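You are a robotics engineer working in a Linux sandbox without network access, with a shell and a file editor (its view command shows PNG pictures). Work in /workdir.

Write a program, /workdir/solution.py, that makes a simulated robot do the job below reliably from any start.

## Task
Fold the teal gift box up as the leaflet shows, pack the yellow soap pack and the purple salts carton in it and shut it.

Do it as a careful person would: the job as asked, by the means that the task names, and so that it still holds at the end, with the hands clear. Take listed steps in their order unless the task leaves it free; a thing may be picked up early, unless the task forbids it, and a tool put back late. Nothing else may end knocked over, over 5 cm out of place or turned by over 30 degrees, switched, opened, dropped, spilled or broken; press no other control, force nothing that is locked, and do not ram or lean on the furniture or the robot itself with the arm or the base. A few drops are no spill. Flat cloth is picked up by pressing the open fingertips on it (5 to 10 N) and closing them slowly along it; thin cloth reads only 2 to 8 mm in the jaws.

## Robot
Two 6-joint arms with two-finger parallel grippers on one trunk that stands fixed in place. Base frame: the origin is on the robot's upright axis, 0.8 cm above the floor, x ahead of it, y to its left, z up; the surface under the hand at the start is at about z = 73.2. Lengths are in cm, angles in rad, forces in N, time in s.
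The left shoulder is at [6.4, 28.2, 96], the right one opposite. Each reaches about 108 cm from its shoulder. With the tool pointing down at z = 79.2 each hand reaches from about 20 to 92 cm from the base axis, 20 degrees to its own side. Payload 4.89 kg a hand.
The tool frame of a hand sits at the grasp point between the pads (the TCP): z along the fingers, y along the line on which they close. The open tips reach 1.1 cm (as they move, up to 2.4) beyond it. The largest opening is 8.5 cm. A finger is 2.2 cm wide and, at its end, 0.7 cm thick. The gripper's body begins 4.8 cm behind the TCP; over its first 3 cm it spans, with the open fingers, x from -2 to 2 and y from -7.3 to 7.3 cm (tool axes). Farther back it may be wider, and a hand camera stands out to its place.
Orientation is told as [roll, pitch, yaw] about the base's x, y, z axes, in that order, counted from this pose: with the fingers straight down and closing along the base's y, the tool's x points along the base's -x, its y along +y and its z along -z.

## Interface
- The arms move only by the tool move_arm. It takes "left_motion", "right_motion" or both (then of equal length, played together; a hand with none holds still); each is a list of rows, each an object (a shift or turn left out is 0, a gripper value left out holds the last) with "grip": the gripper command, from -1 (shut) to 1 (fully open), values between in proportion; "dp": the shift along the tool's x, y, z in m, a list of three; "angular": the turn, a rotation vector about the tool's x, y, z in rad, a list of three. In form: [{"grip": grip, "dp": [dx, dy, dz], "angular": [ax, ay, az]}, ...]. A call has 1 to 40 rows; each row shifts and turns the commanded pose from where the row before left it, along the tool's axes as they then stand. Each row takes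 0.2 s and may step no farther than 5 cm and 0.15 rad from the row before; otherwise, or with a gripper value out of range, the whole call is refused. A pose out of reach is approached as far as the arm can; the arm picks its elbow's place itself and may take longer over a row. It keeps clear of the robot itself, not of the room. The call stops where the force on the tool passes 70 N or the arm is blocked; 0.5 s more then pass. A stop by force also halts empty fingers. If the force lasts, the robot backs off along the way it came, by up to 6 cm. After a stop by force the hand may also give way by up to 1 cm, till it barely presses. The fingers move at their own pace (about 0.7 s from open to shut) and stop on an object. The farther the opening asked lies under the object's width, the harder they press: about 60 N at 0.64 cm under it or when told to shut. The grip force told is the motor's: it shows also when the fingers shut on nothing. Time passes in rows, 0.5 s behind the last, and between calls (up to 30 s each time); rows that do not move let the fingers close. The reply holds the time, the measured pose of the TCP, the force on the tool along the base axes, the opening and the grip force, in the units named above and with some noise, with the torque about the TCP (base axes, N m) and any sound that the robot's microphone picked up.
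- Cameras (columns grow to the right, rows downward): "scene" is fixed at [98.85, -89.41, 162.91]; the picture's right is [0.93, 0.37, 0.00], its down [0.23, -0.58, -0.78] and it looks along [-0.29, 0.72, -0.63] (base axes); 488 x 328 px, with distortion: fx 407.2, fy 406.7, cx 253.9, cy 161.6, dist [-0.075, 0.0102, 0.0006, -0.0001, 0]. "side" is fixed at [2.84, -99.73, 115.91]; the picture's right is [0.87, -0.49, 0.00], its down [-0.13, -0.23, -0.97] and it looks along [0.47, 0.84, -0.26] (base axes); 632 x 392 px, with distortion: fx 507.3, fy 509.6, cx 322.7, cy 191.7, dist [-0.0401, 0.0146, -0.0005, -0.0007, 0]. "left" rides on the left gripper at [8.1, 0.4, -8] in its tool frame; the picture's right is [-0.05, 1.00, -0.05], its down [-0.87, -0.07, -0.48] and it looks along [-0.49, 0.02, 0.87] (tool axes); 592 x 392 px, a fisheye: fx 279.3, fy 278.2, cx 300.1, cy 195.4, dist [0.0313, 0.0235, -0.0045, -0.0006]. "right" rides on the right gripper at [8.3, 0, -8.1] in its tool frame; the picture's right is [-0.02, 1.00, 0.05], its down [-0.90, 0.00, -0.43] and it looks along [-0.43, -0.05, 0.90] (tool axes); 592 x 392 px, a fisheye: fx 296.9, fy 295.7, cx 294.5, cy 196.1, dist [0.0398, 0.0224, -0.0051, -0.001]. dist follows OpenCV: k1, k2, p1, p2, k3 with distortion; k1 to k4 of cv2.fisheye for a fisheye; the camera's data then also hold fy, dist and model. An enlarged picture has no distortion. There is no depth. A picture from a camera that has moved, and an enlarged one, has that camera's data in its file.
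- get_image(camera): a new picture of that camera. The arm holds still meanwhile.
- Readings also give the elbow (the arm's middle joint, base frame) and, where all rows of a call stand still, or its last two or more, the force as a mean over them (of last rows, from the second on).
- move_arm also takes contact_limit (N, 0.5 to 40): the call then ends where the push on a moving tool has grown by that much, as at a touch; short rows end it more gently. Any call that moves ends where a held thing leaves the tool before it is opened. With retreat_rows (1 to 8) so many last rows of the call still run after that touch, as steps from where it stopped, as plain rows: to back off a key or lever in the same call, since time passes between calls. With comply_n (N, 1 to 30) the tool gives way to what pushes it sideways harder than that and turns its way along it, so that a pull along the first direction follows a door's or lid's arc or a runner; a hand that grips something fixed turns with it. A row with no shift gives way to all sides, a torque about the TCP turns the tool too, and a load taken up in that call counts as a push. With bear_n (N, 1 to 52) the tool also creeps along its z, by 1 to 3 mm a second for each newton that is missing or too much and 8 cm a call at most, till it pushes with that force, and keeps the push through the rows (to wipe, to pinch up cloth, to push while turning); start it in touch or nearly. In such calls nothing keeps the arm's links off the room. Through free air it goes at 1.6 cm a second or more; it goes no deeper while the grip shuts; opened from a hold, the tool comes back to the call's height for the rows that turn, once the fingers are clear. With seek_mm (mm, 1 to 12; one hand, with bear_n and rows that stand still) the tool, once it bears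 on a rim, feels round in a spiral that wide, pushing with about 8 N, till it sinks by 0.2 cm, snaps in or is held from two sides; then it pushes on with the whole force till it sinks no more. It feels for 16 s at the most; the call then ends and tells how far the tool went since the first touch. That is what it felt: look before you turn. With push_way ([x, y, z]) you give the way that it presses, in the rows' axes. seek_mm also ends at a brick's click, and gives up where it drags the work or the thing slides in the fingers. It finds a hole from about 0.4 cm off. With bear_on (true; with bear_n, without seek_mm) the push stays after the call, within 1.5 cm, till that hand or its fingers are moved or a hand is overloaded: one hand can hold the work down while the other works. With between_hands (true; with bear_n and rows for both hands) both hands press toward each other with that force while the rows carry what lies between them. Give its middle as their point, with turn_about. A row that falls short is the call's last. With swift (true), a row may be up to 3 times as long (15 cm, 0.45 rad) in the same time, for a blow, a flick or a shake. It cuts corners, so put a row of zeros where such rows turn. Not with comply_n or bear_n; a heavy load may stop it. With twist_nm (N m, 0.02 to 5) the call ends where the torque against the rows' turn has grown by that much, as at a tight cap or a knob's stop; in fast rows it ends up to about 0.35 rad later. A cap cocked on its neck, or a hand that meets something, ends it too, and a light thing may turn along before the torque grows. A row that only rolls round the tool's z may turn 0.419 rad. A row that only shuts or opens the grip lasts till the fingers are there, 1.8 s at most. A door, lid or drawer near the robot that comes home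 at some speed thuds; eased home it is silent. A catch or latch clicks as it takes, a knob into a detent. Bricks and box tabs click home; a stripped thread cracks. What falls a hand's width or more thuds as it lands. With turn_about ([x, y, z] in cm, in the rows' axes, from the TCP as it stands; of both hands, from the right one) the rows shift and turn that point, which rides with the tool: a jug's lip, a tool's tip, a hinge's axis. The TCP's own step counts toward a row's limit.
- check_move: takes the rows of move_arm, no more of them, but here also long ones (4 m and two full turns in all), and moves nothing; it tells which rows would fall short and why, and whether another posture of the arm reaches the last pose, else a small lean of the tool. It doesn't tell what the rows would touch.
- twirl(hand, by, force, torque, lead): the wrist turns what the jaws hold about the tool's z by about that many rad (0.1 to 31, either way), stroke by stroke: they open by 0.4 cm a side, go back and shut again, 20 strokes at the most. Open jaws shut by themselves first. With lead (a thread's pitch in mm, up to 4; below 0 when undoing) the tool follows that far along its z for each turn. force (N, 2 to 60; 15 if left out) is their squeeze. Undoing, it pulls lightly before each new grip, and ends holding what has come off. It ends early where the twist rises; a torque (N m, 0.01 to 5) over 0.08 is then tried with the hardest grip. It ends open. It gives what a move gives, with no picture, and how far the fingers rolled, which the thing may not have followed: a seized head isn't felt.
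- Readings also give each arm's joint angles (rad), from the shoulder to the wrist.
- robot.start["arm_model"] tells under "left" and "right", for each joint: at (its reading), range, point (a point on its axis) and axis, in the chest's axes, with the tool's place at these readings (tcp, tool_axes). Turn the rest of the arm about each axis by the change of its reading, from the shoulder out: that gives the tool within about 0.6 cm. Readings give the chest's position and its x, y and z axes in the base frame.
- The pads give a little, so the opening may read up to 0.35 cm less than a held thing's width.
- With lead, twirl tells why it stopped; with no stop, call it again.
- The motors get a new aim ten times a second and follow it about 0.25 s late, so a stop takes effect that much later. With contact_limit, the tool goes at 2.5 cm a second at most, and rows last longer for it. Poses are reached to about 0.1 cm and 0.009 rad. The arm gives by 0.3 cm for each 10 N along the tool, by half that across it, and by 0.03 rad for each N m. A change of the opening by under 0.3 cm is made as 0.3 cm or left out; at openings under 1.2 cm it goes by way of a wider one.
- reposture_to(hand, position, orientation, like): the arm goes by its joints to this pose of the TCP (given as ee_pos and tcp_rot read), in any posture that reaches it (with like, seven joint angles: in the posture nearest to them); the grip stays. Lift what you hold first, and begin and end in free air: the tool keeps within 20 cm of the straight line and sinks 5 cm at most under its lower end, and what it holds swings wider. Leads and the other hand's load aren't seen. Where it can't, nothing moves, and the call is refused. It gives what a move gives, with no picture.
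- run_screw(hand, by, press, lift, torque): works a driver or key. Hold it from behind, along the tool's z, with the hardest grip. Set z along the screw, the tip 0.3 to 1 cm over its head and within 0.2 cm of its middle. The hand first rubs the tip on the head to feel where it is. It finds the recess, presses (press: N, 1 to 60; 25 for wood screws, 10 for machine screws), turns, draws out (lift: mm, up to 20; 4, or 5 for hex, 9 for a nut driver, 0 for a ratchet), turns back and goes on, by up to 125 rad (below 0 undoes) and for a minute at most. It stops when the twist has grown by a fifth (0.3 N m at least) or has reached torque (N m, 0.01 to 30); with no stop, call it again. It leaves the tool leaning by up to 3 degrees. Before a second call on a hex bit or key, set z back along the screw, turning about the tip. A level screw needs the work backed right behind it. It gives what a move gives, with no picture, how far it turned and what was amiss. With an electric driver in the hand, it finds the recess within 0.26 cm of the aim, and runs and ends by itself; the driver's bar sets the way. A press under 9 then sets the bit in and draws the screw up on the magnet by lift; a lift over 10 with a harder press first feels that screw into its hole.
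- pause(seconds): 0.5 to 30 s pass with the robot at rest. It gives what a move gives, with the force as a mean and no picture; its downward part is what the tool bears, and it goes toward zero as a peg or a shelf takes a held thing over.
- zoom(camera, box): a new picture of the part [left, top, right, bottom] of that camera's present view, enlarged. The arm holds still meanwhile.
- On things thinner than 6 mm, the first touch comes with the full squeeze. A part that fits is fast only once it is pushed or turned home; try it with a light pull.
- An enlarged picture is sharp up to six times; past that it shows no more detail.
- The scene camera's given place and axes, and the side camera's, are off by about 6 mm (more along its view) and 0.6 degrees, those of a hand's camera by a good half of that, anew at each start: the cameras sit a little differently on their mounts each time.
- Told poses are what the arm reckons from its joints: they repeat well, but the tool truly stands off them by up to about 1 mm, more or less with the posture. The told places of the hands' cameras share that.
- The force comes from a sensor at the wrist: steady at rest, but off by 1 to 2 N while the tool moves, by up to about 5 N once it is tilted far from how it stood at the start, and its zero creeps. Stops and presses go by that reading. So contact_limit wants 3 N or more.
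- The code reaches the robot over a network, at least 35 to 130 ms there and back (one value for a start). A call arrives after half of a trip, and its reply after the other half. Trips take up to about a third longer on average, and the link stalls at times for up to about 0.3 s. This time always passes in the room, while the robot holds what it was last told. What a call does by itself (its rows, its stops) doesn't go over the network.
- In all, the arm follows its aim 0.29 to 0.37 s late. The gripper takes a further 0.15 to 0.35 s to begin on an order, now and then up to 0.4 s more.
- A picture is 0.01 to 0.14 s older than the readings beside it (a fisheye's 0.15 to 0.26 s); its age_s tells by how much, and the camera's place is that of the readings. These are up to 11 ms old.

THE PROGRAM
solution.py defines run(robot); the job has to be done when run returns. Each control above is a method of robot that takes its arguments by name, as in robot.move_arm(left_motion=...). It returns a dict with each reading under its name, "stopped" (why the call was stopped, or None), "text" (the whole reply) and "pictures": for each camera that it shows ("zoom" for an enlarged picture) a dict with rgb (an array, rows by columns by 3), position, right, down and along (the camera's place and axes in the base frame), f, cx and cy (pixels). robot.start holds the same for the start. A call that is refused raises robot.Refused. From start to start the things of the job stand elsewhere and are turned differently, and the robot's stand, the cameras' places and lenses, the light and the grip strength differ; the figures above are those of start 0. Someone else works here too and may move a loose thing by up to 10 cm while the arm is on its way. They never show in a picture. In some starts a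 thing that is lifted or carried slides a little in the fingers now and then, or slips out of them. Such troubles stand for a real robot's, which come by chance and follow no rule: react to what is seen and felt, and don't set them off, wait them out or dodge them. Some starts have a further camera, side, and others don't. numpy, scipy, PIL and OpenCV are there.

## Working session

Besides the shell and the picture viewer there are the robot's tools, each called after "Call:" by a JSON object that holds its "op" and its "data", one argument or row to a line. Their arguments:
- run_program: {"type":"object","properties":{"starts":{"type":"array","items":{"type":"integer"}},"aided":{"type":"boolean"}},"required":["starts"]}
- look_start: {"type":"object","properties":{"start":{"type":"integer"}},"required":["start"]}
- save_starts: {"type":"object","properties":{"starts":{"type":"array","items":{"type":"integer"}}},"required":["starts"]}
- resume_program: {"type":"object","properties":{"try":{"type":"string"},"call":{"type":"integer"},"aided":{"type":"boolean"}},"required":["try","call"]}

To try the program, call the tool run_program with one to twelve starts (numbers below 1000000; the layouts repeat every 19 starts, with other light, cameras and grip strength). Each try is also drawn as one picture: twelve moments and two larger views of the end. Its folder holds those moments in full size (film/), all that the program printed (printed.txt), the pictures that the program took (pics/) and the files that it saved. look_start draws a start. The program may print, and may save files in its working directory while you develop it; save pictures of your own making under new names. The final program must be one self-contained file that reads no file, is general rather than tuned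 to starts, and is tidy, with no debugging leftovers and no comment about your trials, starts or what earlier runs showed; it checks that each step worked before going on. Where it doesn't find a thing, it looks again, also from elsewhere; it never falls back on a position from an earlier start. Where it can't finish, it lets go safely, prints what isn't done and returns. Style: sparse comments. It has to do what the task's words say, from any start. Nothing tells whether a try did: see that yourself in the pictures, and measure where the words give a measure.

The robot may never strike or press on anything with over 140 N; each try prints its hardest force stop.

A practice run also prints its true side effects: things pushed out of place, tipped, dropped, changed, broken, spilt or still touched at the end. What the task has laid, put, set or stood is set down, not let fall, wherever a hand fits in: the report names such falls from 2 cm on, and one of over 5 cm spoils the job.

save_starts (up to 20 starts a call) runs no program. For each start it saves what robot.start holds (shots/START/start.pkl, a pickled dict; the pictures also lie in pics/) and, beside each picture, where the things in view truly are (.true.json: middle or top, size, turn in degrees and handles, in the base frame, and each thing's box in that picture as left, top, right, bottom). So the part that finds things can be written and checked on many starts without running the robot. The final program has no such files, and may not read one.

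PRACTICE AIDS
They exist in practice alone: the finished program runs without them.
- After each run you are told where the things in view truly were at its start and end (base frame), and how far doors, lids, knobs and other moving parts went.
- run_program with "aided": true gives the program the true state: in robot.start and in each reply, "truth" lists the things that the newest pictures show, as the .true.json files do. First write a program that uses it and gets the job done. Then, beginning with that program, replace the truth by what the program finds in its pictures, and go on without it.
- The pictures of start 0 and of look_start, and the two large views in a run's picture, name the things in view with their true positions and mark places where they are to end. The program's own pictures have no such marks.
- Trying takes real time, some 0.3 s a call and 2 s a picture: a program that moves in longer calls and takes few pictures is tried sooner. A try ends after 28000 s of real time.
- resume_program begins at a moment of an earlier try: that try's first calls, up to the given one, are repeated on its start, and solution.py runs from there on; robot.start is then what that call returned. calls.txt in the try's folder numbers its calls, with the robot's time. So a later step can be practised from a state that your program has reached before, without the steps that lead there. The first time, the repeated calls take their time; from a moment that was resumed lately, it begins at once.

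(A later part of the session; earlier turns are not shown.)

Call:
{"op": "run_program", "data": {
  "starts": [100,101,102,103,104,105,106,107,108,109,110,111]
}}

```text
start 100: the program ran to its end; ended at 652 s after 319 calls; force stops 0; side effects: none; picture: runs/060_start100/film.png
truly, at the start (base frame, cm): teal gift box middle [57.6, 23.4, 74.8], turned 97.0 degrees; yellow soap pack middle [48.2, 40.3, 75.6], turned -52.0 degrees; teal gift box inside top [57.4, 23.3, 75.0], turned 97.0 degrees; purple salts carton middle [55.5, -29.7, 75.6], turned 22.0 degrees; teal gift box right side middle [56.4, 33.1, 74.8], turned to -0.0 degrees (shut 90.0, open 0.0); teal gift box right front ear middle [66.5, 34.3, 74.8], turned to -0.0 degrees (shut 90.0, open 0.0); towel middle [71.6, 50.2, 77.2], its own corners [[72.8, 41.0, 74.9], [77.9, 50.1, 75.0], [76.1, 61.7, 74.9], [66.9, 42.1, 77.9]], 20% lying open; teal gift box right back ear middle [46.2, 31.8, 74.8], turned to 0.0 degrees (shut 90.0, open 0.0); teal gift box front wall middle [67.8, 24.6, 74.8], turned to -0.0 degrees (shut 90.0, open 0.0); teal gift box wall top middle [70.8, 25.0, 74.8], turned to -0.0 degrees (shut 90.0, open 0.0); teal gift box inner wall middle [73.7, 25.3, 74.8], turned to 0.0 degrees (shut 90.0, open 0.0); teal gift box back wall middle [47.3, 22.1, 74.8], turned to -0.0 degrees (shut 90.0, open 0.0); teal gift box right lid wing middle [36.2, 29.5, 74.8], turned to 0.0 degrees (shut 90.0, open 0.0); teal gift box left side middle [58.7, 13.6, 74.8], turned to -0.0 degrees (shut 90.0, open 0.0); teal gift box left front ear middle [68.9, 14.9, 74.8], turned to -0.0 degrees (shut 90.0, open 0.0); teal gift box lid middle [37.6, 20.9, 74.8], turned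 to 0.0 degrees (shut 90.0, open 0.0)
truly, at the end (base frame, cm): teal gift box middle [50.3, 11.8, 74.8], turned -179.0 degrees; yellow soap pack middle [50.2, 14.5, 75.9], turned 1.0 degrees; teal gift box inside top [50.3, 11.7, 75.0], turned -179.0 degrees; purple salts carton middle [50.1, 9.1, 75.9], turned 1.0 degrees; teal gift box wall top middle [50.1, 19.2, 80.1], turned to 88.4 degrees (shut 90.0, open 0.0); teal gift box right back ear middle [46.2, 4.4, 77.5], turned to 89.5 degrees (shut 90.0, open 0.0); teal gift box right front ear middle [45.9, 19.1, 77.5], turned to 89.6 degrees (shut 90.0, open 0.0); teal gift box back wall middle [50.4, 4.1, 77.5], turned to 88.8 degrees (shut 90.0, open 0.0); teal gift box front wall middle [50.1, 19.5, 77.5], turned to 89.5 degrees (shut 90.0, open 0.0); teal gift box inner wall middle [50.1, 18.8, 77.5], turned to 90.8 degrees (shut 90.0, open 0.0); teal gift box right lid wing middle [43.8, 11.3, 77.8], turned to 95.0 degrees (shut 90.0, open 0.0); teal gift box lid flap middle [50.1, 18.4, 77.3], turned to 86.1 degrees (shut 90.0, open 0.0); teal gift box right side middle [43.1, 11.7, 77.5], turned to 89.6 degrees (shut 90.0, open 0.0); teal gift box lid middle [50.3, 11.2, 79.8], turned to 93.8 degrees (shut 90.0, open 0.0); teal gift box left back ear middle [54.7, 4.6, 77.5], turned to 89.5 degrees (shut 90.0, open 0.0); teal gift box left front ear middle [54.3, 19.3, 77.5], turned to 89.6 degrees (shut 90.0, open 0.0)
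truly, parts that move: teal gift box right side turns from 90 (shut) to 0 (open) degrees: -0 at the start, -0 to 158.9 on the way, 89.6 at the end; teal gift box right front ear turns from 90 (shut) to 0 (open) degrees: -0 at the start, -71.8 to 151.3 on the way, 89.6 at the end; teal gift box right back ear turns from 90 (shut) to 0 (open) degrees: 0 at the start, -71.8 to 149.8 on the way, 89.5 at the end; teal gift box front wall turns from 90 (shut) to 0 (open) degrees: -0 at the start, -0 to 90.5 on the way, 89.5 at the end; teal gift box wall top turns from 90 (shut) to 0 (open) degrees: -0 at the start, -0 to 89.7 on the way, 88.4 at the end; teal gift box inner wall turns from 90 (shut) to 0 (open) degrees: 0 at the start, 0 to 125.4 on the way, 90.8 at the end; teal gift box back wall turns from 90 (shut) to 0 (open) degrees: -0 at the start, -1.4 to 90.5 on the way, 88.8 at the end; teal gift box right lid wing turns from 90 (shut) to 0 (open) degrees: 0 at the start, 0 to 160.2 on the way, 95 at the end
The box is folded, packed and shut.

start 101: the program ran to its end; ended at 628 s after 282 calls; force stops 0; side effects: none; picture: runs/060_start101/film.png
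truly, at the start (base frame, cm): teal gift box middle [77.5, 10.1, 74.6], turned 84.0 degrees; yellow soap pack middle [68.5, 44.7, 75.4], turned -149.0 degrees; teal gift box inside top [77.3, 10.1, 74.7], turned 84.0 degrees; purple salts carton middle [82.3, -27.8, 75.4], turned 157.0 degrees; teal gift box right lid wing middle [58.0, 20.7, 74.6], turned to 0.0 degrees (shut 90.0, open 0.0); teal gift box right back ear middle [68.2, 20.8, 74.6], turned to 0.0 degrees (shut 90.0, open 0.0); teal gift box left lid wing middle [56.3, 3.4, 74.6], turned to 0.0 degrees (shut 90.0, open 0.0); teal gift box right side middle [78.4, 19.8, 74.6], turned to -0.0 degrees (shut 90.0, open 0.0); teal gift box lid middle [57.5, 12.0, 74.6], turned to 0.0 degrees (shut 90.0, open 0.0); teal gift box left back ear middle [66.3, 1.3, 74.6], turned to 0.0 degrees (shut 90.0, open 0.0); teal gift box back wall middle [67.2, 11.1, 74.6], turned to -0.0 degrees (shut 90.0, open 0.0); teal gift box lid flap middle [48.2, 12.9, 74.6], turned to 0.0 degrees (shut 90.0, open 0.0); teal gift box left side middle [76.5, 0.3, 74.6], turned to -0.0 degrees (shut 90.0, open 0.0); teal gift box right front ear middle [88.6, 18.8, 74.6], turned to -0.0 degrees (shut 90.0, open 0.0)
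truly, at the end (base frame, cm): teal gift box middle [65.5, -0.5, 74.6], turned 3.0 degrees; yellow soap pack middle [65.3, -2.8, 75.7], turned -177.0 degrees; teal gift box inside top [65.4, -0.3, 74.7], turned 3.0 degrees; purple salts carton middle [65.1, 2.9, 75.7], turned -177.0 degrees; teal gift box wall top middle [65.8, -7.8, 79.9], turned to 91.4 degrees (shut 90.0, open 0.0); teal gift box left front ear middle [61.6, -8.0, 77.3], turned to 89.6 degrees (shut 90.0, open 0.0); teal gift box left back ear middle [60.9, 6.7, 77.3], turned to 89.5 degrees (shut 90.0, open 0.0); teal gift box front wall middle [65.8, -8.1, 77.3], turned to 89.5 degrees (shut 90.0, open 0.0); teal gift box back wall middle [65.1, 7.3, 77.3], turned to 87.8 degrees (shut 90.0, open 0.0); teal gift box inner wall middle [65.8, -7.4, 77.3], turned to 87.9 degrees (shut 90.0, open 0.0); teal gift box left lid wing middle [58.9, -0.3, 77.5], turned to 94.3 degrees (shut 90.0, open 0.0); teal gift box lid flap middle [65.7, -7.0, 77.0], turned to 84.9 degrees (shut 90.0, open 0.0); teal gift box left side middle [58.3, -0.8, 77.3], turned to 89.7 degrees (shut 90.0, open 0.0); teal gift box lid middle [65.4, 0.2, 79.6], turned to 94.8 degrees (shut 90.0, open 0.0); teal gift box right front ear middle [70.0, -7.6, 77.3], turned to 89.6 degrees (shut 90.0, open 0.0); teal gift box right back ear middle [69.3, 7.1, 77.3], turned to 89.5 degrees (shut 90.0, open 0.0)
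truly, parts that move: teal gift box right lid wing turns from 90 (shut) to 0 (open) degrees: 0 at the start, 0 to 161.1 on the way, 95.4 at the end; teal gift box right back ear turns from 90 (shut) to 0 (open) degrees: 0 at the start, -69.8 to 148.6 on the way, 89.5 at the end; teal gift box left lid wing turns from 90 (shut) to 0 (open) degrees: 0 at the start, 0 to 159.2 on the way, 94.3 at the end; teal gift box right side turns from 90 (shut) to 0 (open) degrees: -0 at the start, -0 to 158.2 on the way, 89.7 at the end; teal gift box lid turns from 90 (shut) to 0 (open) degrees: 0 at the start, -0.3 to 94.8 on the way, 94.8 at the end; teal gift box left back ear turns from 90 (shut) to 0 (open) degrees: 0 at the start, -63 to 149.6 on the way, 89.5 at the end; teal gift box back wall turns from 90 (shut) to 0 (open) degrees: -0 at the start, -1.2 to 90.5 on the way, 87.8 at the end; teal gift box lid flap turns from 90 (shut) to 0 (open) degrees: 0 at the start, 0 to 108.6 on the way, 84.9 at the end
The box is folded, packed and shut.

start 102: the program ran to its end; ended at 623 s after 300 calls; force stops 0; side effects: none; picture: runs/060_start102/film.png
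truly, at the start (base frame, cm): teal gift box middle [65.2, 18.3, 73.2], turned 154.0 degrees; yellow soap pack middle [71.8, -24.6, 73.9], turned -159.0 degrees; teal gift box inside top [65.1, 18.1, 73.3], turned 154.0 degrees; purple salts carton middle [57.2, 39.4, 74.0], turned 0.0 degrees; teal gift box lid flap middle [52.3, -8.2, 73.2], turned to 0.0 degrees (shut 90.0, open 0.0); teal gift box right front ear middle [60.9, 31.8, 73.2], turned to -0.0 degrees (shut 90.0, open 0.0); teal gift box lid middle [56.4, 0.2, 73.2], turned to 0.0 degrees (shut 90.0, open 0.0); teal gift box left lid wing middle [64.1, -4.0, 73.2], turned to 0.0 degrees (shut 90.0, open 0.0); teal gift box wall top middle [71.1, 30.2, 73.2], turned to -0.0 degrees (shut 90.0, open 0.0); teal gift box inner wall middle [72.4, 32.9, 73.2], turned to 0.0 degrees (shut 90.0, open 0.0); teal gift box front wall middle [69.7, 27.5, 73.2], turned to -0.0 degrees (shut 90.0, open 0.0); teal gift box right side middle [56.4, 22.6, 73.2], turned to -0.0 degrees (shut 90.0, open 0.0); teal gift box right lid wing middle [48.4, 3.7, 73.2], turned to 0.0 degrees (shut 90.0, open 0.0); teal gift box back wall middle [60.7, 9.0, 73.2], turned to -0.0 degrees (shut 90.0, open 0.0); teal gift box left back ear middle [69.5, 4.7, 73.2], turned to 0.0 degrees (shut 90.0, open 0.0); teal gift box left front ear middle [78.5, 23.2, 73.2], turned to -0.0 degrees (shut 90.0, open 0.0)
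truly, at the end (base frame, cm): teal gift box middle [55.0, 8.4, 73.2], turned -178.0 degrees; yellow soap pack middle [55.0, 10.9, 74.2], turned -178.0 degrees; teal gift box inside top [55.0, 8.3, 73.3], turned -178.0 degrees; purple salts carton middle [54.9, 5.1, 74.3], turned 2.0 degrees; teal gift box wall top middle [54.8, 15.8, 78.5], turned to 88.7 degrees (shut 90.0, open 0.0); teal gift box right back ear middle [50.9, 1.0, 75.8], turned to 89.6 degrees (shut 90.0, open 0.0); teal gift box right front ear middle [50.5, 15.7, 75.8], turned to 89.6 degrees (shut 90.0, open 0.0); teal gift box back wall middle [55.2, 0.7, 75.8], turned to 89.1 degrees (shut 90.0, open 0.0); teal gift box front wall middle [54.8, 16.1, 75.8], turned to 89.5 degrees (shut 90.0, open 0.0); teal gift box inner wall middle [54.8, 15.4, 75.9], turned to 90.6 degrees (shut 90.0, open 0.0); teal gift box right lid wing middle [48.5, 7.9, 76.1], turned to 95.4 degrees (shut 90.0, open 0.0); teal gift box lid flap middle [54.8, 15.0, 75.6], turned to 86.4 degrees (shut 90.0, open 0.0); teal gift box right side middle [47.8, 8.3, 75.8], turned to 89.6 degrees (shut 90.0, open 0.0); teal gift box lid middle [55.0, 7.9, 78.1], turned to 93.6 degrees (shut 90.0, open 0.0); teal gift box left back ear middle [59.4, 1.2, 75.8], turned to 89.6 degrees (shut 90.0, open 0.0); teal gift box left front ear middle [59.0, 15.9, 75.8], turned to 89.6 degrees (shut 90.0, open 0.0)
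truly, parts that move: teal gift box lid flap turns from 90 (shut) to 0 (open) degrees: 0 at the start, 0 to 109.1 on the way, 86.4 at the end; teal gift box right front ear turns from 90 (shut) to 0 (open) degrees: -0 at the start, -70.6 to 151 on the way, 89.6 at the end; teal gift box lid turns from 90 (shut) to 0 (open) degrees: 0 at the start, -1.1 to 93.6 on the way, 93.6 at the end; teal gift box left lid wing turns from 90 (shut) to 0 (open) degrees: 0 at the start, 0 to 163.1 on the way, 96.5 at the end; teal gift box wall top turns from 90 (shut) to 0 (open) degrees: -0 at the start, -0 to 90.3 on the way, 88.7 at the end; teal gift box inner wall turns from 90 (shut) to 0 (open) degrees: 0 at the start, 0 to 135.4 on the way, 90.6 at the end; teal gift box front wall turns from 90 (shut) to 0 (open) degrees: -0 at the start, -0 to 90.6 on the way, 89.5 at the end; teal gift box right side turns from 90 (shut) to 0 (open) degrees: -0 at the start, -0 to 158.5 on the way, 89.6 at the end
The box is folded, packed and shut.

start 103: the program ran to its end; ended at 665 s after 316 calls; force stops 0; side effects: none; picture: runs/060_start103/film.png
truly, at the start (base frame, cm): teal gift box middle [66.5, 3.7, 74.6], turned 141.0 degrees; yellow soap pack middle [59.5, 37.8, 75.4], turned 105.0 degrees; teal gift box inside top [66.3, 3.6, 74.7], turned 141.0 degrees; purple salts carton middle [64.1, -31.7, 75.4], turned -12.0 degrees; teal gift box left lid wing middle [60.5, -17.7, 74.6], turned to 0.0 degrees (shut 90.0, open 0.0); teal gift box right front ear middle [65.2, 17.8, 74.6], turned to -0.0 degrees (shut 90.0, open 0.0); yellow t-shirt middle [86.1, -41.7, 78.2], its own corners (two of the hem, then the upper outer ends)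 [[94.3, -40.4, 75.0], [87.2, -41.9, 75.0], [81.2, -31.6, 75.0], [92.3, -48.7, 75.0]], the middle of its top edge [77.5, -39.7, 75.1], 20% lying open; teal gift box left back ear middle [67.7, -10.4, 74.6], turned to 0.0 degrees (shut 90.0, open 0.0); teal gift box lid flap middle [48.1, -19.3, 74.6], turned to 0.0 degrees (shut 90.0, open 0.0); white washing tub middle [86.4, -40.6, 78.1], turned 93.0 degrees; teal gift box lid middle [53.9, -12.0, 74.6], turned to 0.0 degrees (shut 90.0, open 0.0); teal gift box right side middle [58.8, 9.8, 74.6], turned to -0.0 degrees (shut 90.0, open 0.0); teal gift box inner wall middle [76.6, 16.4, 74.6], turned to 0.0 degrees (shut 90.0, open 0.0); teal gift box wall top middle [74.8, 14.1, 74.6], turned to -0.0 degrees (shut 90.0, open 0.0); teal gift box front wall middle [72.9, 11.8, 74.6], turned to -0.0 degrees (shut 90.0, open 0.0); teal gift box back wall middle [60.0, -4.3, 74.6], turned to -0.0 degrees (shut 90.0, open 0.0)
truly, at the end (base frame, cm): teal gift box middle [53.0, 8.5, 74.6], turned -178.0 degrees; yellow soap pack middle [53.0, 11.2, 75.7], turned -178.0 degrees; teal gift box inside top [53.0, 8.4, 74.7], turned -178.0 degrees; purple salts carton middle [52.9, 5.6, 75.7], turned 3.0 degrees; teal gift box wall top middle [52.8, 15.9, 79.9], turned to 90.3 degrees (shut 90.0, open 0.0); teal gift box right back ear middle [49.0, 1.1, 77.2], turned to 89.5 degrees (shut 90.0, open 0.0); teal gift box right front ear middle [48.5, 15.7, 77.2], turned to 89.6 degrees (shut 90.0, open 0.0); teal gift box back wall middle [53.3, 0.8, 77.2], turned to 88.7 degrees (shut 90.0, open 0.0); teal gift box front wall middle [52.7, 16.2, 77.2], turned to 89.5 degrees (shut 90.0, open 0.0); teal gift box inner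 wall middle [52.8, 15.5, 77.3], turned to 89.0 degrees (shut 90.0, open 0.0); teal gift box right lid wing middle [46.5, 7.9, 77.5], turned to 95.3 degrees (shut 90.0, open 0.0); teal gift box lid flap middle [52.8, 15.1, 77.0], turned to 86.0 degrees (shut 90.0, open 0.0); teal gift box right side middle [45.8, 8.3, 77.2], turned to 89.6 degrees (shut 90.0, open 0.0); teal gift box lid middle [53.0, 7.9, 79.5], turned to 93.9 degrees (shut 90.0, open 0.0); teal gift box left back ear middle [57.5, 1.3, 77.2], turned to 89.5 degrees (shut 90.0, open 0.0); teal gift box left front ear middle [57.0, 16.0, 77.2], turned to 89.6 degrees (shut 90.0, open 0.0)
truly, parts that move: teal gift box left lid wing turns from 90 (shut) to 0 (open) degrees: 0 at the start, 0 to 161.3 on the way, 95.7 at the end; teal gift box right front ear turns from 90 (shut) to 0 (open) degrees: -0 at the start, -67.8 to 150.6 on the way, 89.6 at the end; teal gift box left back ear turns from 90 (shut) to 0 (open) degrees: 0 at the start, -70.6 to 149 on the way, 89.5 at the end; teal gift box lid flap turns from 90 (shut) to 0 (open) degrees: 0 at the start, 0 to 107.7 on the way, 86 at the end; teal gift box lid turns from 90 (shut) to 0 (open) degrees: 0 at the start, -1.6 to 93.9 on the way, 93.9 at the end; teal gift box right side turns from 90 (shut) to 0 (open) degrees: -0 at the start, -0 to 157.6 on the way, 89.6 at the end; teal gift box inner wall turns from 90 (shut) to 0 (open) degrees: 0 at the start, 0 to 126.8 on the way, 89 at the end; teal gift box wall top turns from 90 (shut) to 0 (open) degrees: -0 at the start, -0 to 91.9 on the way, 90.3 at the end
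The box is folded, packed and shut.

start 104: the program ran to its end; ended at 706 s after 352 calls; force stops 0; side effects: none; picture: runs/060_start104/film.png
truly, at the start (base frame, cm): teal gift box middle [59.9, 6.1, 74.1], turned 41.0 degrees; yellow soap pack middle [59.9, 37.8, 74.9], turned -28.0 degrees; teal gift box inside top [59.8, 6.3, 74.2], turned 41.0 degrees; purple salts carton middle [71.3, -31.0, 74.9], turned 79.0 degrees; towel middle [85.0, 48.5, 76.5], its own corners [[85.9, 39.2, 74.2], [91.2, 48.1, 74.2], [89.9, 59.9, 74.2], [80.0, 40.5, 77.2]], 20% lying open; teal gift box right back ear middle [60.5, 20.3, 74.1], turned to 0.0 degrees (shut 90.0, open 0.0); teal gift box left front ear middle [59.2, -8.0, 74.1], turned to -0.0 degrees (shut 90.0, open 0.0); teal gift box right lid wing middle [53.0, 27.3, 74.1], turned to 0.0 degrees (shut 90.0, open 0.0); teal gift box right side middle [67.3, 12.6, 74.1], turned to -0.0 degrees (shut 90.0, open 0.0); teal gift box inner wall middle [70.6, -6.1, 74.1], turned to 0.0 degrees (shut 90.0, open 0.0); teal gift box left side middle [52.5, -0.3, 74.1], turned to -0.0 degrees (shut 90.0, open 0.0); teal gift box wall top middle [68.6, -3.9, 74.1], turned to -0.0 degrees (shut 90.0, open 0.0); teal gift box front wall middle [66.7, -1.6, 74.1], turned to -0.0 degrees (shut 90.0, open 0.0); teal gift box back wall middle [53.1, 13.9, 74.1], turned to -0.0 degrees (shut 90.0, open 0.0); teal gift box right front ear middle [74.0, 4.9, 74.1], turned to -0.0 degrees (shut 90.0, open 0.0); teal gift box lid middle [46.6, 21.3, 74.1], turned to 0.0 degrees (shut 90.0, open 0.0)
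truly, at the end (base frame, cm): teal gift box middle [59.3, -8.9, 74.1], turned 0.0 degrees; yellow soap pack middle [59.3, -11.5, 75.2], turned 0.0 degrees; teal gift box inside top [59.3, -8.7, 74.2], turned 0.0 degrees; purple salts carton middle [59.2, -6.2, 75.2], turned 0.0 degrees; teal gift box wall top middle [59.3, -16.2, 79.4], turned to 87.3 degrees (shut 90.0, open 0.0); teal gift box left back ear middle [55.1, -1.5, 76.7], turned to 89.5 degrees (shut 90.0, open 0.0); teal gift box left front ear middle [55.1, -16.2, 76.7], turned to 89.6 degrees (shut 90.0, open 0.0); teal gift box back wall middle [59.3, -1.1, 76.7], turned to 88.0 degrees (shut 90.0, open 0.0); teal gift box front wall middle [59.3, -16.6, 76.7], turned to 89.5 degrees (shut 90.0, open 0.0); teal gift box inner wall middle [59.3, -15.8, 76.8], turned to 92.0 degrees (shut 90.0, open 0.0); teal gift box left lid wing middle [52.8, -8.4, 77.0], turned to 94.9 degrees (shut 90.0, open 0.0); teal gift box lid flap middle [59.3, -15.4, 76.5], turned to 85.2 degrees (shut 90.0, open 0.0); teal gift box left side middle [52.1, -8.9, 76.7], turned to 89.7 degrees (shut 90.0, open 0.0); teal gift box lid middle [59.3, -8.2, 79.0], turned to 94.6 degrees (shut 90.0, open 0.0); teal gift box right back ear middle [63.5, -1.5, 76.7], turned to 89.5 degrees (shut 90.0, open 0.0); teal gift box right front ear middle [63.5, -16.2, 76.7], turned to 89.6 degrees (shut 90.0, open 0.0)
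truly, parts that move: teal gift box right back ear turns from 90 (shut) to 0 (open) degrees: 0 at the start, -71.1 to 148.8 on the way, 89.5 at the end; teal gift box left front ear turns from 90 (shut) to 0 (open) degrees: -0 at the start, -63.2 to 151 on the way, 89.6 at the end; teal gift box right lid wing turns from 90 (shut) to 0 (open) degrees: 0 at the start, 0 to 161.6 on the way, 95.9 at the end; teal gift box right side turns from 90 (shut) to 0 (open) degrees: -0 at the start, -0 to 158.7 on the way, 89.7 at the end; teal gift box inner wall turns from 90 (shut) to 0 (open) degrees: 0 at the start, 0 to 127.3 on the way, 92 at the end; teal gift box left side turns from 90 (shut) to 0 (open) degrees: -0 at the start, -0 to 156.2 on the way, 89.7 at the end; teal gift box wall top turns from 90 (shut) to 0 (open) degrees: -0 at the start, -0 to 88.6 on the way, 87.3 at the end; teal gift box front wall turns from 90 (shut) to 0 (open) degrees: -0 at the start, -0 to 90.5 on the way, 89.5 at the end
pack the salts: the salts carton is not where it was
pack the salts: the salts carton is not where it was
pack the salts: the salts carton is not where it was
The box is folded, packed and shut.

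start 105: the program ran to its end; ended at 658 s after 317 calls; force stops 0; side effects: none; picture: runs/060_start105/film.png
truly, at the start (base frame, cm): teal gift box middle [49.2, 17.8, 73.6], turned 157.0 degrees; yellow soap pack middle [57.4, -26.8, 74.4], turned 168.0 degrees; teal gift box inside top [49.1, 17.6, 73.8], turned 157.0 degrees; purple salts carton middle [62.8, 39.1, 74.4], turned 98.0 degrees; teal gift box left lid wing middle [49.2, -4.5, 73.6], turned to 0.0 degrees (shut 90.0, open 0.0); teal gift box left back ear middle [54.2, 4.5, 73.6], turned to 0.0 degrees (shut 90.0, open 0.0); teal gift box lid middle [41.3, -0.8, 73.6], turned to 0.0 degrees (shut 90.0, open 0.0); teal gift box lid flap middle [37.7, -9.3, 73.6], turned to 0.0 degrees (shut 90.0, open 0.0); towel middle [74.9, 49.9, 76.1], its own corners [[76.0, 40.7, 73.8], [81.1, 49.7, 73.8], [79.5, 61.4, 73.8], [70.0, 41.9, 76.8]], 20% lying open; teal gift box back wall middle [45.1, 8.3, 73.6], turned to -0.0 degrees (shut 90.0, open 0.0); teal gift box inner wall middle [55.5, 32.8, 73.6], turned to 0.0 degrees (shut 90.0, open 0.0); teal gift box left side middle [58.2, 14.0, 73.6], turned to -0.0 degrees (shut 90.0, open 0.0); teal gift box wall top middle [54.3, 30.0, 73.6], turned to -0.0 degrees (shut 90.0, open 0.0); teal gift box right lid wing middle [33.1, 2.3, 73.6], turned to 0.0 degrees (shut 90.0, open 0.0); teal gift box front wall middle [53.2, 27.3, 73.6], turned to -0.0 degrees (shut 90.0, open 0.0); teal gift box right front ear middle [44.1, 31.0, 73.6], turned to -0.0 degrees (shut 90.0, open 0.0)
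truly, at the end (base frame, cm): teal gift box middle [50.9, 10.7, 73.6], turned -179.0 degrees; yellow soap pack middle [51.0, 13.4, 74.7], turned -180.0 degrees; teal gift box inside top [50.9, 10.5, 73.8], turned -179.0 degrees; purple salts carton middle [50.9, 8.1, 74.7], turned -179.0 degrees; teal gift box wall top middle [50.8, 18.1, 78.9], turned to 93.3 degrees (shut 90.0, open 0.0); teal gift box right front ear middle [46.6, 18.0, 76.3], turned to 89.6 degrees (shut 90.0, open 0.0); teal gift box right back ear middle [46.8, 3.3, 76.3], turned to 89.5 degrees (shut 90.0, open 0.0); teal gift box front wall middle [50.8, 18.4, 76.3], turned to 89.5 degrees (shut 90.0, open 0.0); teal gift box back wall middle [51.0, 2.9, 76.3], turned to 87.8 degrees (shut 90.0, open 0.0); teal gift box inner wall middle [50.9, 17.7, 76.3], turned to 86.0 degrees (shut 90.0, open 0.0); teal gift box right lid wing middle [44.4, 10.2, 76.6], turned to 95.1 degrees (shut 90.0, open 0.0); teal gift box lid flap middle [50.9, 17.2, 76.2], turned to 85.1 degrees (shut 90.0, open 0.0); teal gift box right side middle [43.8, 10.6, 76.3], turned to 90.3 degrees (shut 90.0, open 0.0); teal gift box lid middle [50.9, 10.0, 78.6], turned to 94.7 degrees (shut 90.0, open 0.0); teal gift box left front ear middle [55.0, 18.1, 76.3], turned to 89.6 degrees (shut 90.0, open 0.0); teal gift box left back ear middle [55.2, 3.4, 76.3], turned to 89.5 degrees (shut 90.0, open 0.0)
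truly, parts that move: teal gift box left lid wing turns from 90 (shut) to 0 (open) degrees: 0 at the start, 0 to 161.5 on the way, 95.8 at the end; teal gift box left back ear turns from 90 (shut) to 0 (open) degrees: 0 at the start, -71.6 to 149.3 on the way, 89.5 at the end; teal gift box lid turns from 90 (shut) to 0 (open) degrees: 0 at the start, -1.6 to 94.7 on the way, 94.7 at the end; teal gift box lid flap turns from 90 (shut) to 0 (open) degrees: 0 at the start, 0 to 107 on the way, 85.1 at the end; teal gift box back wall turns from 90 (shut) to 0 (open) degrees: -0 at the start, -1.9 to 90.5 on the way, 87.8 at the end; teal gift box inner wall turns from 90 (shut) to 0 (open) degrees: 0 at the start, 0 to 109.7 on the way, 86 at the end; teal gift box left side turns from 90 (shut) to 0 (open) degrees: -0 at the start, -0 to 158.8 on the way, 90.3 at the end; teal gift box wall top turns from 90 (shut) to 0 (open) degrees: -0 at the start, -0 to 97.4 on the way, 93.3 at the end
The box is folded, packed and shut.

start 106: the program ran to its end; ended at 670 s after 322 calls; force stops 0; side effects: none; picture: runs/060_start106/film.png
truly, at the start (base frame, cm): teal gift box middle [56.3, 9.0, 74.3], turned 85.0 degrees; yellow soap pack middle [67.4, 25.3, 75.1], turned -4.0 degrees; teal gift box inside top [56.2, 9.0, 74.5], turned 85.0 degrees; purple salts carton middle [52.6, -42.6, 75.1], turned 3.0 degrees; teal gift box left front ear middle [65.6, -1.7, 74.3], turned to -0.0 degrees (shut 90.0, open 0.0); teal gift box left side middle [55.4, -0.8, 74.3], turned to -0.0 degrees (shut 90.0, open 0.0); teal gift box right side middle [57.2, 18.8, 74.3], turned to -0.0 degrees (shut 90.0, open 0.0); teal gift box right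 front ear middle [67.4, 17.8, 74.3], turned to -0.0 degrees (shut 90.0, open 0.0); towel middle [81.6, 37.5, 76.8], its own corners [[81.6, 28.2, 74.5], [87.7, 36.6, 74.5], [87.4, 48.4, 74.5], [75.8, 30.0, 77.5]], 20% lying open; teal gift box left back ear middle [45.2, 0.2, 74.3], turned to 0.0 degrees (shut 90.0, open 0.0); teal gift box right back ear middle [47.0, 19.7, 74.3], turned to 0.0 degrees (shut 90.0, open 0.0); teal gift box front wall middle [66.6, 8.0, 74.3], turned to -0.0 degrees (shut 90.0, open 0.0); teal gift box wall top middle [69.6, 7.8, 74.3], turned to -0.0 degrees (shut 90.0, open 0.0); teal gift box inner wall middle [72.5, 7.5, 74.3], turned to 0.0 degrees (shut 90.0, open 0.0); gift box leaflet middle [94.6, -8.4, 87.5], turned -93.0 degrees; teal gift box back wall middle [46.0, 10.0, 74.3], turned to -0.0 degrees (shut 90.0, open 0.0)
truly, at the end (base frame, cm): teal gift box middle [53.4, -15.0, 74.3], turned 0.0 degrees; yellow soap pack middle [53.5, -17.7, 75.4], turned 0.0 degrees; teal gift box inside top [53.4, -14.8, 74.5], turned 0.0 degrees; purple salts carton middle [53.3, -12.4, 75.4], turned 0.0 degrees; teal gift box wall top middle [53.5, -22.4, 79.7], turned to 88.4 degrees (shut 90.0, open 0.0); teal gift box left front ear middle [49.2, -22.4, 77.0], turned to 89.6 degrees (shut 90.0, open 0.0); teal gift box left back ear middle [49.2, -7.7, 77.0], turned to 89.5 degrees (shut 90.0, open 0.0); teal gift box front wall middle [53.5, -22.7, 77.0], turned to 89.5 degrees (shut 90.0, open 0.0); teal gift box back wall middle [53.4, -7.2, 77.0], turned to 87.8 degrees (shut 90.0, open 0.0); teal gift box inner wall middle [53.5, -22.0, 77.0], turned to 90.9 degrees (shut 90.0, open 0.0); teal gift box lid flap middle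 [53.5, -21.5, 76.8], turned to 84.9 degrees (shut 90.0, open 0.0); teal gift box left lid wing middle [46.9, -14.6, 77.3], turned to 95.2 degrees (shut 90.0, open 0.0); teal gift box left side middle [46.3, -15.0, 77.0], turned to 89.7 degrees (shut 90.0, open 0.0); teal gift box lid middle [53.4, -14.3, 79.3], turned to 94.8 degrees (shut 90.0, open 0.0); teal gift box right front ear middle [57.7, -22.3, 77.0], turned to 89.6 degrees (shut 90.0, open 0.0); teal gift box right back ear middle [57.7, -7.7, 77.0], turned to 89.5 degrees (shut 90.0, open 0.0)
truly, parts that move: teal gift box left front ear turns from 90 (shut) to 0 (open) degrees: -0 at the start, -69.6 to 151.4 on the way, 89.6 at the end; teal gift box left side turns from 90 (shut) to 0 (open) degrees: -0 at the start, -0 to 158.2 on the way, 89.7 at the end; teal gift box right side turns from 90 (shut) to 0 (open) degrees: -0 at the start, -0 to 158.1 on the way, 89.7 at the end; teal gift box right front ear turns from 90 (shut) to 0 (open) degrees: -0 at the start, -69.3 to 149.9 on the way, 89.6 at the end; teal gift box left back ear turns from 90 (shut) to 0 (open) degrees: 0 at the start, -69.6 to 147.2 on the way, 89.5 at the end; teal gift box right back ear turns from 90 (shut) to 0 (open) degrees: 0 at the start, -69.3 to 148.5 on the way, 89.5 at the end; teal gift box front wall turns from 90 (shut) to 0 (open) degrees: -0 at the start, -0 to 90.5 on the way, 89.5 at the end; teal gift box wall top turns from 90 (shut) to 0 (open) degrees: -0 at the start, -0 to 89.7 on the way, 88.4 at the end
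The box is folded, packed and shut.

start 107: the program ran to its end; ended at 624 s after 297 calls; force stops 0; side effects: none; picture: runs/060_start107/film.png
truly, at the start (base frame, cm): teal gift box middle [68.3, 17.3, 74.8], turned -141.0 degrees; yellow soap pack middle [62.4, 54.8, 75.6], turned 28.0 degrees; teal gift box inside top [68.4, 17.2, 75.0], turned -141.0 degrees; purple salts carton middle [71.6, -18.4, 75.6], turned -18.0 degrees; teal gift box inner wall middle [58.1, 30.0, 74.8], turned to 0.0 degrees (shut 90.0, open 0.0); teal gift box wall top middle [60.0, 27.7, 74.8], turned to -0.0 degrees (shut 90.0, open 0.0); teal gift box front wall middle [61.8, 25.4, 74.8], turned to -0.0 degrees (shut 90.0, open 0.0); teal gift box left front ear middle [69.5, 31.5, 74.8], turned to -0.0 degrees (shut 90.0, open 0.0); teal gift box right back ear middle [67.1, 3.2, 74.8], turned to 0.0 degrees (shut 90.0, open 0.0); teal gift box right front ear middle [54.3, 19.2, 74.8], turned to -0.0 degrees (shut 90.0, open 0.0); teal gift box right side middle [60.7, 11.2, 74.8], turned to -0.0 degrees (shut 90.0, open 0.0); teal gift box right lid wing middle [74.4, -4.1, 74.8], turned to 0.0 degrees (shut 90.0, open 0.0); teal gift box back wall middle [74.8, 9.3, 74.8], turned to -0.0 degrees (shut 90.0, open 0.0); teal gift box left side middle [76.0, 23.5, 74.8], turned to -0.0 degrees (shut 90.0, open 0.0); teal gift box lid middle [80.9, 1.7, 74.8], turned to 0.0 degrees (shut 90.0, open 0.0); towel middle [82.2, 63.7, 77.2], its own corners [[83.8, 54.5, 75.0], [88.4, 63.8, 75.0], [86.2, 75.4, 75.0], [77.8, 55.4, 77.9]], 20% lying open
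truly, at the end (base frame, cm): teal gift box middle [56.3, 9.9, 74.8], turned -179.0 degrees; yellow soap pack middle [56.1, 12.6, 75.9], turned 1.0 degrees; teal gift box inside top [56.3, 9.7, 75.0], turned -179.0 degrees; purple salts carton middle [56.3, 7.3, 75.9], turned 1.0 degrees; teal gift box wall top middle [56.2, 17.2, 80.1], turned to 89.0 degrees (shut 90.0, open 0.0); teal gift box right front ear middle [52.0, 17.1, 77.5], turned to 89.6 degrees (shut 90.0, open 0.0); teal gift box right back ear middle [52.2, 2.5, 77.5], turned to 89.5 degrees (shut 90.0, open 0.0); teal gift box front wall middle [56.2, 17.5, 77.5], turned to 89.5 degrees (shut 90.0, open 0.0); teal gift box back wall middle [56.4, 2.1, 77.5], turned to 87.8 degrees (shut 90.0, open 0.0); teal gift box inner wall middle [56.2, 16.8, 77.5], turned to 90.2 degrees (shut 90.0, open 0.0); teal gift box right lid wing middle [49.8, 9.3, 77.8], turned to 95.2 degrees (shut 90.0, open 0.0); teal gift box lid flap middle [56.2, 16.4, 77.3], turned to 84.9 degrees (shut 90.0, open 0.0); teal gift box right side middle [49.1, 9.8, 77.5], turned to 89.7 degrees (shut 90.0, open 0.0); teal gift box lid middle [56.3, 9.2, 79.8], turned to 94.8 degrees (shut 90.0, open 0.0); teal gift box left front ear middle [60.4, 17.3, 77.5], turned to 89.6 degrees (shut 90.0, open 0.0); teal gift box left back ear middle [60.6, 2.6, 77.5], turned to 89.5 degrees (shut 90.0, open 0.0)
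truly, parts that move: teal gift box inner wall turns from 90 (shut) to 0 (open) degrees: 0 at the start, 0 to 127.7 on the way, 90.2 at the end; teal gift box wall top turns from 90 (shut) to 0 (open) degrees: -0 at the start, -0 to 90.7 on the way, 89 at the end; teal gift box front wall turns from 90 (shut) to 0 (open) degrees: -0 at the start, -0 to 90.5 on the way, 89.5 at the end; teal gift box left front ear turns from 90 (shut) to 0 (open) degrees: -0 at the start, -69.9 to 149.6 on the way, 89.6 at the end; teal gift box right back ear turns from 90 (shut) to 0 (open) degrees: 0 at the start, -60.6 to 149.3 on the way, 89.5 at the end; teal gift box right front ear turns from 90 (shut) to 0 (open) degrees: -0 at the start, -60.6 to 150.7 on the way, 89.6 at the end; teal gift box right side turns from 90 (shut) to 0 (open) degrees: -0 at the start, -0 to 155.4 on the way, 89.7 at the end; teal gift box right lid wing turns from 90 (shut) to 0 (open) degrees: 0 at the start, 0 to 160.7 on the way, 95.2 at the end
The box is folded, packed and shut.

start 108: the program ran to its end; ended at 619 s after 303 calls; force stops 0; side effects: none; picture: runs/060_start108/film.png
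truly, at the start (base frame, cm): teal gift box middle [59.1, -0.4, 74.8], turned -37.0 degrees; yellow soap pack middle [58.7, -31.7, 75.7], turned -3.0 degrees; teal gift box inside top [59.2, -0.2, 75.0], turned -37.0 degrees; purple salts carton middle [62.9, 37.8, 75.6], turned -109.0 degrees; teal gift box left lid wing middle [64.6, 21.2, 74.8], turned to 0.0 degrees (shut 90.0, open 0.0); teal gift box left back ear middle [57.6, 13.7, 74.8], turned to 0.0 degrees (shut 90.0, open 0.0); teal gift box lid middle [71.3, 15.6, 74.8], turned to 0.0 degrees (shut 90.0, open 0.0); teal gift box lid flap middle [77.0, 23.0, 74.8], turned to 0.0 degrees (shut 90.0, open 0.0); teal gift box right front ear middle [60.6, -14.5, 74.8], turned to -0.0 degrees (shut 90.0, open 0.0); teal gift box back wall middle [65.4, 7.8, 74.8], turned to -0.0 degrees (shut 90.0, open 0.0); teal gift box left side middle [51.3, 5.6, 74.8], turned to -0.0 degrees (shut 90.0, open 0.0); yellow t-shirt middle [87.5, -41.8, 78.5], its own corners (two of the hem, then the upper outer ends) [[95.7, -40.7, 75.2], [88.6, -42.1, 75.2], [82.8, -31.7, 75.2], [93.5, -49.0, 75.2]], the middle of its top edge [78.9, -39.6, 75.4], 20% lying open; towel middle [80.7, 48.2, 77.3], its own corners [[81.6, 38.9, 75.0], [87.0, 47.8, 75.0], [85.7, 59.6, 75.0], [75.7, 40.3, 78.0]], 20% lying open; teal gift box inner wall middle [49.2, -13.3, 74.8], turned to 0.0 degrees (shut 90.0, open 0.0); teal gift box wall top middle [51.0, -10.9, 74.8], turned to -0.0 degrees (shut 90.0, open 0.0); teal gift box right side middle [66.9, -6.4, 74.8], turned to -0.0 degrees (shut 90.0, open 0.0)
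truly, at the end (base frame, cm): teal gift box middle [58.6, -8.8, 74.8], turned 0.0 degrees; yellow soap pack middle [58.5, -11.5, 76.0], turned -1.0 degrees; teal gift box inside top [58.6, -8.6, 75.0], turned 0.0 degrees; purple salts carton middle [58.4, -6.1, 75.9], turned 180.0 degrees; teal gift box wall top middle [58.5, -16.1, 80.1], turned to 93.1 degrees (shut 90.0, open 0.0); teal gift box left back ear middle [54.4, -1.4, 77.5], turned to 89.5 degrees (shut 90.0, open 0.0); teal gift box left front ear middle [54.3, -16.1, 77.5], turned to 89.6 degrees (shut 90.0, open 0.0); teal gift box back wall middle [58.6, -1.0, 77.5], turned to 87.8 degrees (shut 90.0, open 0.0); teal gift box front wall middle [58.5, -16.4, 77.5], turned to 89.5 degrees (shut 90.0, open 0.0); teal gift box left lid wing middle [52.0, -8.2, 77.8], turned to 94.8 degrees (shut 90.0, open 0.0); teal gift box inner wall middle [58.5, -15.7, 77.5], turned to 86.1 degrees (shut 90.0, open 0.0); teal gift box lid flap middle [58.5, -15.3, 77.3], turned to 84.9 degrees (shut 90.0, open 0.0); teal gift box left side middle [51.4, -8.7, 77.5], turned to 89.8 degrees (shut 90.0, open 0.0); teal gift box lid middle [58.6, -8.1, 79.8], turned to 94.8 degrees (shut 90.0, open 0.0); teal gift box right back ear middle [62.8, -1.4, 77.5], turned to 89.5 degrees (shut 90.0, open 0.0); teal gift box right front ear middle [62.7, -16.1, 77.5], turned to 89.6 degrees (shut 90.0, open 0.0)
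truly, parts that move: teal gift box left lid wing turns from 90 (shut) to 0 (open) degrees: 0 at the start, 0 to 160.1 on the way, 94.8 at the end; teal gift box left back ear turns from 90 (shut) to 0 (open) degrees: 0 at the start, -68 to 149.5 on the way, 89.5 at the end; teal gift box lid turns from 90 (shut) to 0 (open) degrees: 0 at the start, -1.1 to 94.9 on the way, 94.8 at the end; teal gift box lid flap turns from 90 (shut) to 0 (open) degrees: 0 at the start, 0 to 108.3 on the way, 84.9 at the end; teal gift box right front ear turns from 90 (shut) to 0 (open) degrees: -0 at the start, -72.9 to 149 on the way, 89.6 at the end; teal gift box back wall turns from 90 (shut) to 0 (open) degrees: -0 at the start, -1.7 to 90.5 on the way, 87.8 at the end; teal gift box left side turns from 90 (shut) to 0 (open) degrees: -0 at the start, -0 to 157.7 on the way, 89.8 at the end; teal gift box inner wall turns from 90 (shut) to 0 (open) degrees: 0 at the start, 0 to 128.6 on the way, 86.1 at the end
The box is folded, packed and shut.

start 109: the program ran to its end; ended at 642 s after 301 calls; force stops 0; side effects: none; picture: runs/060_start109/film.png
truly, at the start (base frame, cm): teal gift box middle [69.7, 3.9, 74.6], turned 49.0 degrees; yellow soap pack middle [70.4, -29.0, 75.4], turned 150.0 degrees; teal gift box inside top [69.6, 4.0, 74.7], turned 49.0 degrees; purple salts carton middle [71.3, 39.5, 75.4], turned -20.0 degrees; teal gift box right lid wing middle [59.8, 23.8, 74.6], turned to 0.0 degrees (shut 90.0, open 0.0); teal gift box lid flap middle [47.3, 23.0, 74.6], turned to 0.0 degrees (shut 90.0, open 0.0); teal gift box lid middle [54.4, 17.0, 74.6], turned to 0.0 degrees (shut 90.0, open 0.0); teal gift box right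 back ear middle [68.3, 18.0, 74.6], turned to 0.0 degrees (shut 90.0, open 0.0); teal gift box back wall middle [61.9, 10.6, 74.6], turned to -0.0 degrees (shut 90.0, open 0.0); teal gift box left lid wing middle [48.5, 10.6, 74.6], turned to 0.0 degrees (shut 90.0, open 0.0); teal gift box left front ear middle [71.1, -10.2, 74.6], turned to -0.0 degrees (shut 90.0, open 0.0); teal gift box right side middle [76.1, 11.4, 74.6], turned to -0.0 degrees (shut 90.0, open 0.0); teal gift box left side middle [63.3, -3.6, 74.6], turned to -0.0 degrees (shut 90.0, open 0.0); teal gift box left back ear middle [55.5, 3.1, 74.6], turned to 0.0 degrees (shut 90.0, open 0.0); teal gift box front wall middle [77.6, -2.8, 74.6], turned to -0.0 degrees (shut 90.0, open 0.0); teal gift box wall top middle [79.8, -4.8, 74.6], turned to -0.0 degrees (shut 90.0, open 0.0)
truly, at the end (base frame, cm): teal gift box middle [59.4, -9.0, 74.6], turned 0.0 degrees; yellow soap pack middle [59.4, -11.5, 75.7], turned -179.0 degrees; teal gift box inside top [59.4, -8.8, 74.7], turned 0.0 degrees; purple salts carton middle [59.2, -6.1, 75.7], turned 1.0 degrees; teal gift box wall top middle [59.4, -16.4, 79.9], turned to 88.0 degrees (shut 90.0, open 0.0); teal gift box left front ear middle [55.2, -16.4, 77.2], turned to 89.6 degrees (shut 90.0, open 0.0); teal gift box left back ear middle [55.1, -1.7, 77.2], turned to 89.5 degrees (shut 90.0, open 0.0); teal gift box front wall middle [59.4, -16.7, 77.2], turned to 89.5 degrees (shut 90.0, open 0.0); teal gift box back wall middle [59.3, -1.2, 77.2], turned to 87.8 degrees (shut 90.0, open 0.0); teal gift box inner wall middle [59.4, -16.0, 77.3], turned to 91.2 degrees (shut 90.0, open 0.0); teal gift box left lid wing middle [52.8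, -8.6, 77.5], turned to 94.9 degrees (shut 90.0, open 0.0); teal gift box lid flap middle [59.4, -15.5, 77.0], turned to 85.1 degrees (shut 90.0, open 0.0); teal gift box left side middle [52.2, -9.1, 77.2], turned to 89.7 degrees (shut 90.0, open 0.0); teal gift box lid middle [59.4, -8.3, 79.5], turned to 94.7 degrees (shut 90.0, open 0.0); teal gift box right front ear middle [63.6, -16.3, 77.2], turned to 89.6 degrees (shut 90.0, open 0.0); teal gift box right back ear middle [63.5, -1.6, 77.2], turned to 89.5 degrees (shut 90.0, open 0.0)
truly, parts that move: teal gift box right lid wing turns from 90 (shut) to 0 (open) degrees: 0 at the start, 0 to 161.6 on the way, 95.9 at the end; teal gift box lid flap turns from 90 (shut) to 0 (open) degrees: 0 at the start, 0 to 108.2 on the way, 85.1 at the end; teal gift box lid turns from 90 (shut) to 0 (open) degrees: 0 at the start, -1 to 94.7 on the way, 94.7 at the end; teal gift box right back ear turns from 90 (shut) to 0 (open) degrees: 0 at the start, -70 to 149.4 on the way, 89.5 at the end; teal gift box back wall turns from 90 (shut) to 0 (open) degrees: -0 at the start, -1.1 to 90.5 on the way, 87.8 at the end; teal gift box left lid wing turns from 90 (shut) to 0 (open) degrees: 0 at the start, 0 to 160 on the way, 94.9 at the end; teal gift box left front ear turns from 90 (shut) to 0 (open) degrees: -0 at the start, -64.4 to 150.6 on the way, 89.6 at the end; teal gift box right side turns from 90 (shut) to 0 (open) degrees: -0 at the start, -0 to 158.3 on the way, 89.7 at the end
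The box is folded, packed and shut.

start 110: the program ran to its end; ended at 624 s after 296 calls; force stops 0; side effects: none; picture: runs/060_start110/film.png
truly, at the start (base frame, cm): teal gift box middle [73.9, 3.1, 74.7], turned 42.0 degrees; yellow soap pack middle [68.8, -31.7, 75.5], turned 121.0 degrees; teal gift box inside top [73.8, 3.3, 74.9], turned 42.0 degrees; purple salts carton middle [72.1, 32.4, 75.5], turned 92.0 degrees; teal gift box lid flap middle [54.1, 25.0, 74.7], turned to 0.0 degrees (shut 90.0, open 0.0); teal gift box lid middle [60.4, 18.1, 74.7], turned to 0.0 degrees (shut 90.0, open 0.0); teal gift box right lid wing middle [66.7, 24.2, 74.7], turned to 0.0 degrees (shut 90.0, open 0.0); teal gift box left lid wing middle [53.7, 12.5, 74.7], turned to 0.0 degrees (shut 90.0, open 0.0); teal gift box back wall middle [67.0, 10.8, 74.7], turned to -0.0 degrees (shut 90.0, open 0.0); teal gift box right back ear middle [74.3, 17.3, 74.7], turned to 0.0 degrees (shut 90.0, open 0.0); teal gift box left front ear middle [73.5, -11.0, 74.7], turned to -0.0 degrees (shut 90.0, open 0.0); teal gift box left back ear middle [59.7, 4.2, 74.7], turned to 0.0 degrees (shut 90.0, open 0.0); teal gift box left side middle [66.6, -3.4, 74.7], turned to -0.0 degrees (shut 90.0, open 0.0); teal gift box front wall middle [80.8, -4.5, 74.7], turned to -0.0 degrees (shut 90.0, open 0.0); teal gift box wall top middle [82.8, -6.7, 74.7], turned to -0.0 degrees (shut 90.0, open 0.0); teal gift box inner wall middle [84.8, -8.9, 74.7], turned to 0.0 degrees (shut 90.0, open 0.0)
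truly, at the end (base frame, cm): teal gift box middle [58.7, -8.5, 74.7], turned -1.0 degrees; yellow soap pack middle [58.8, -10.9, 75.8], turned 179.0 degrees; teal gift box inside top [58.7, -8.3, 74.9], turned -1.0 degrees; purple salts carton middle [58.5, -5.1, 75.8], turned 179.0 degrees; teal gift box wall top middle [58.5, -15.8, 80.1], turned to 88.6 degrees (shut 90.0, open 0.0); teal gift box left back ear middle [54.7, -1.0, 77.4], turned to 89.5 degrees (shut 90.0, open 0.0); teal gift box left front ear middle [54.3, -15.7, 77.4], turned to 89.6 degrees (shut 90.0, open 0.0); teal gift box back wall middle [58.9, -0.7, 77.4], turned to 88.6 degrees (shut 90.0, open 0.0); teal gift box front wall middle [58.5, -16.1, 77.4], turned to 89.5 degrees (shut 90.0, open 0.0); teal gift box inner wall middle [58.6, -15.4, 77.4], turned to 90.6 degrees (shut 90.0, open 0.0); teal gift box left lid wing middle [52.2, -7.9, 77.7], turned to 95.5 degrees (shut 90.0, open 0.0); teal gift box lid flap middle [58.6, -15.0, 77.2], turned to 85.9 degrees (shut 90.0, open 0.0); teal gift box left side middle [51.6, -8.3, 77.4], turned to 89.6 degrees (shut 90.0, open 0.0); teal gift box lid middle [58.7, -7.8, 79.7], turned to 94.0 degrees (shut 90.0, open 0.0); teal gift box right back ear middle [63.1, -1.2, 77.4], turned to 89.5 degrees (shut 90.0, open 0.0); teal gift box right front ear middle [62.8, -15.9, 77.4], turned to 89.6 degrees (shut 90.0, open 0.0)
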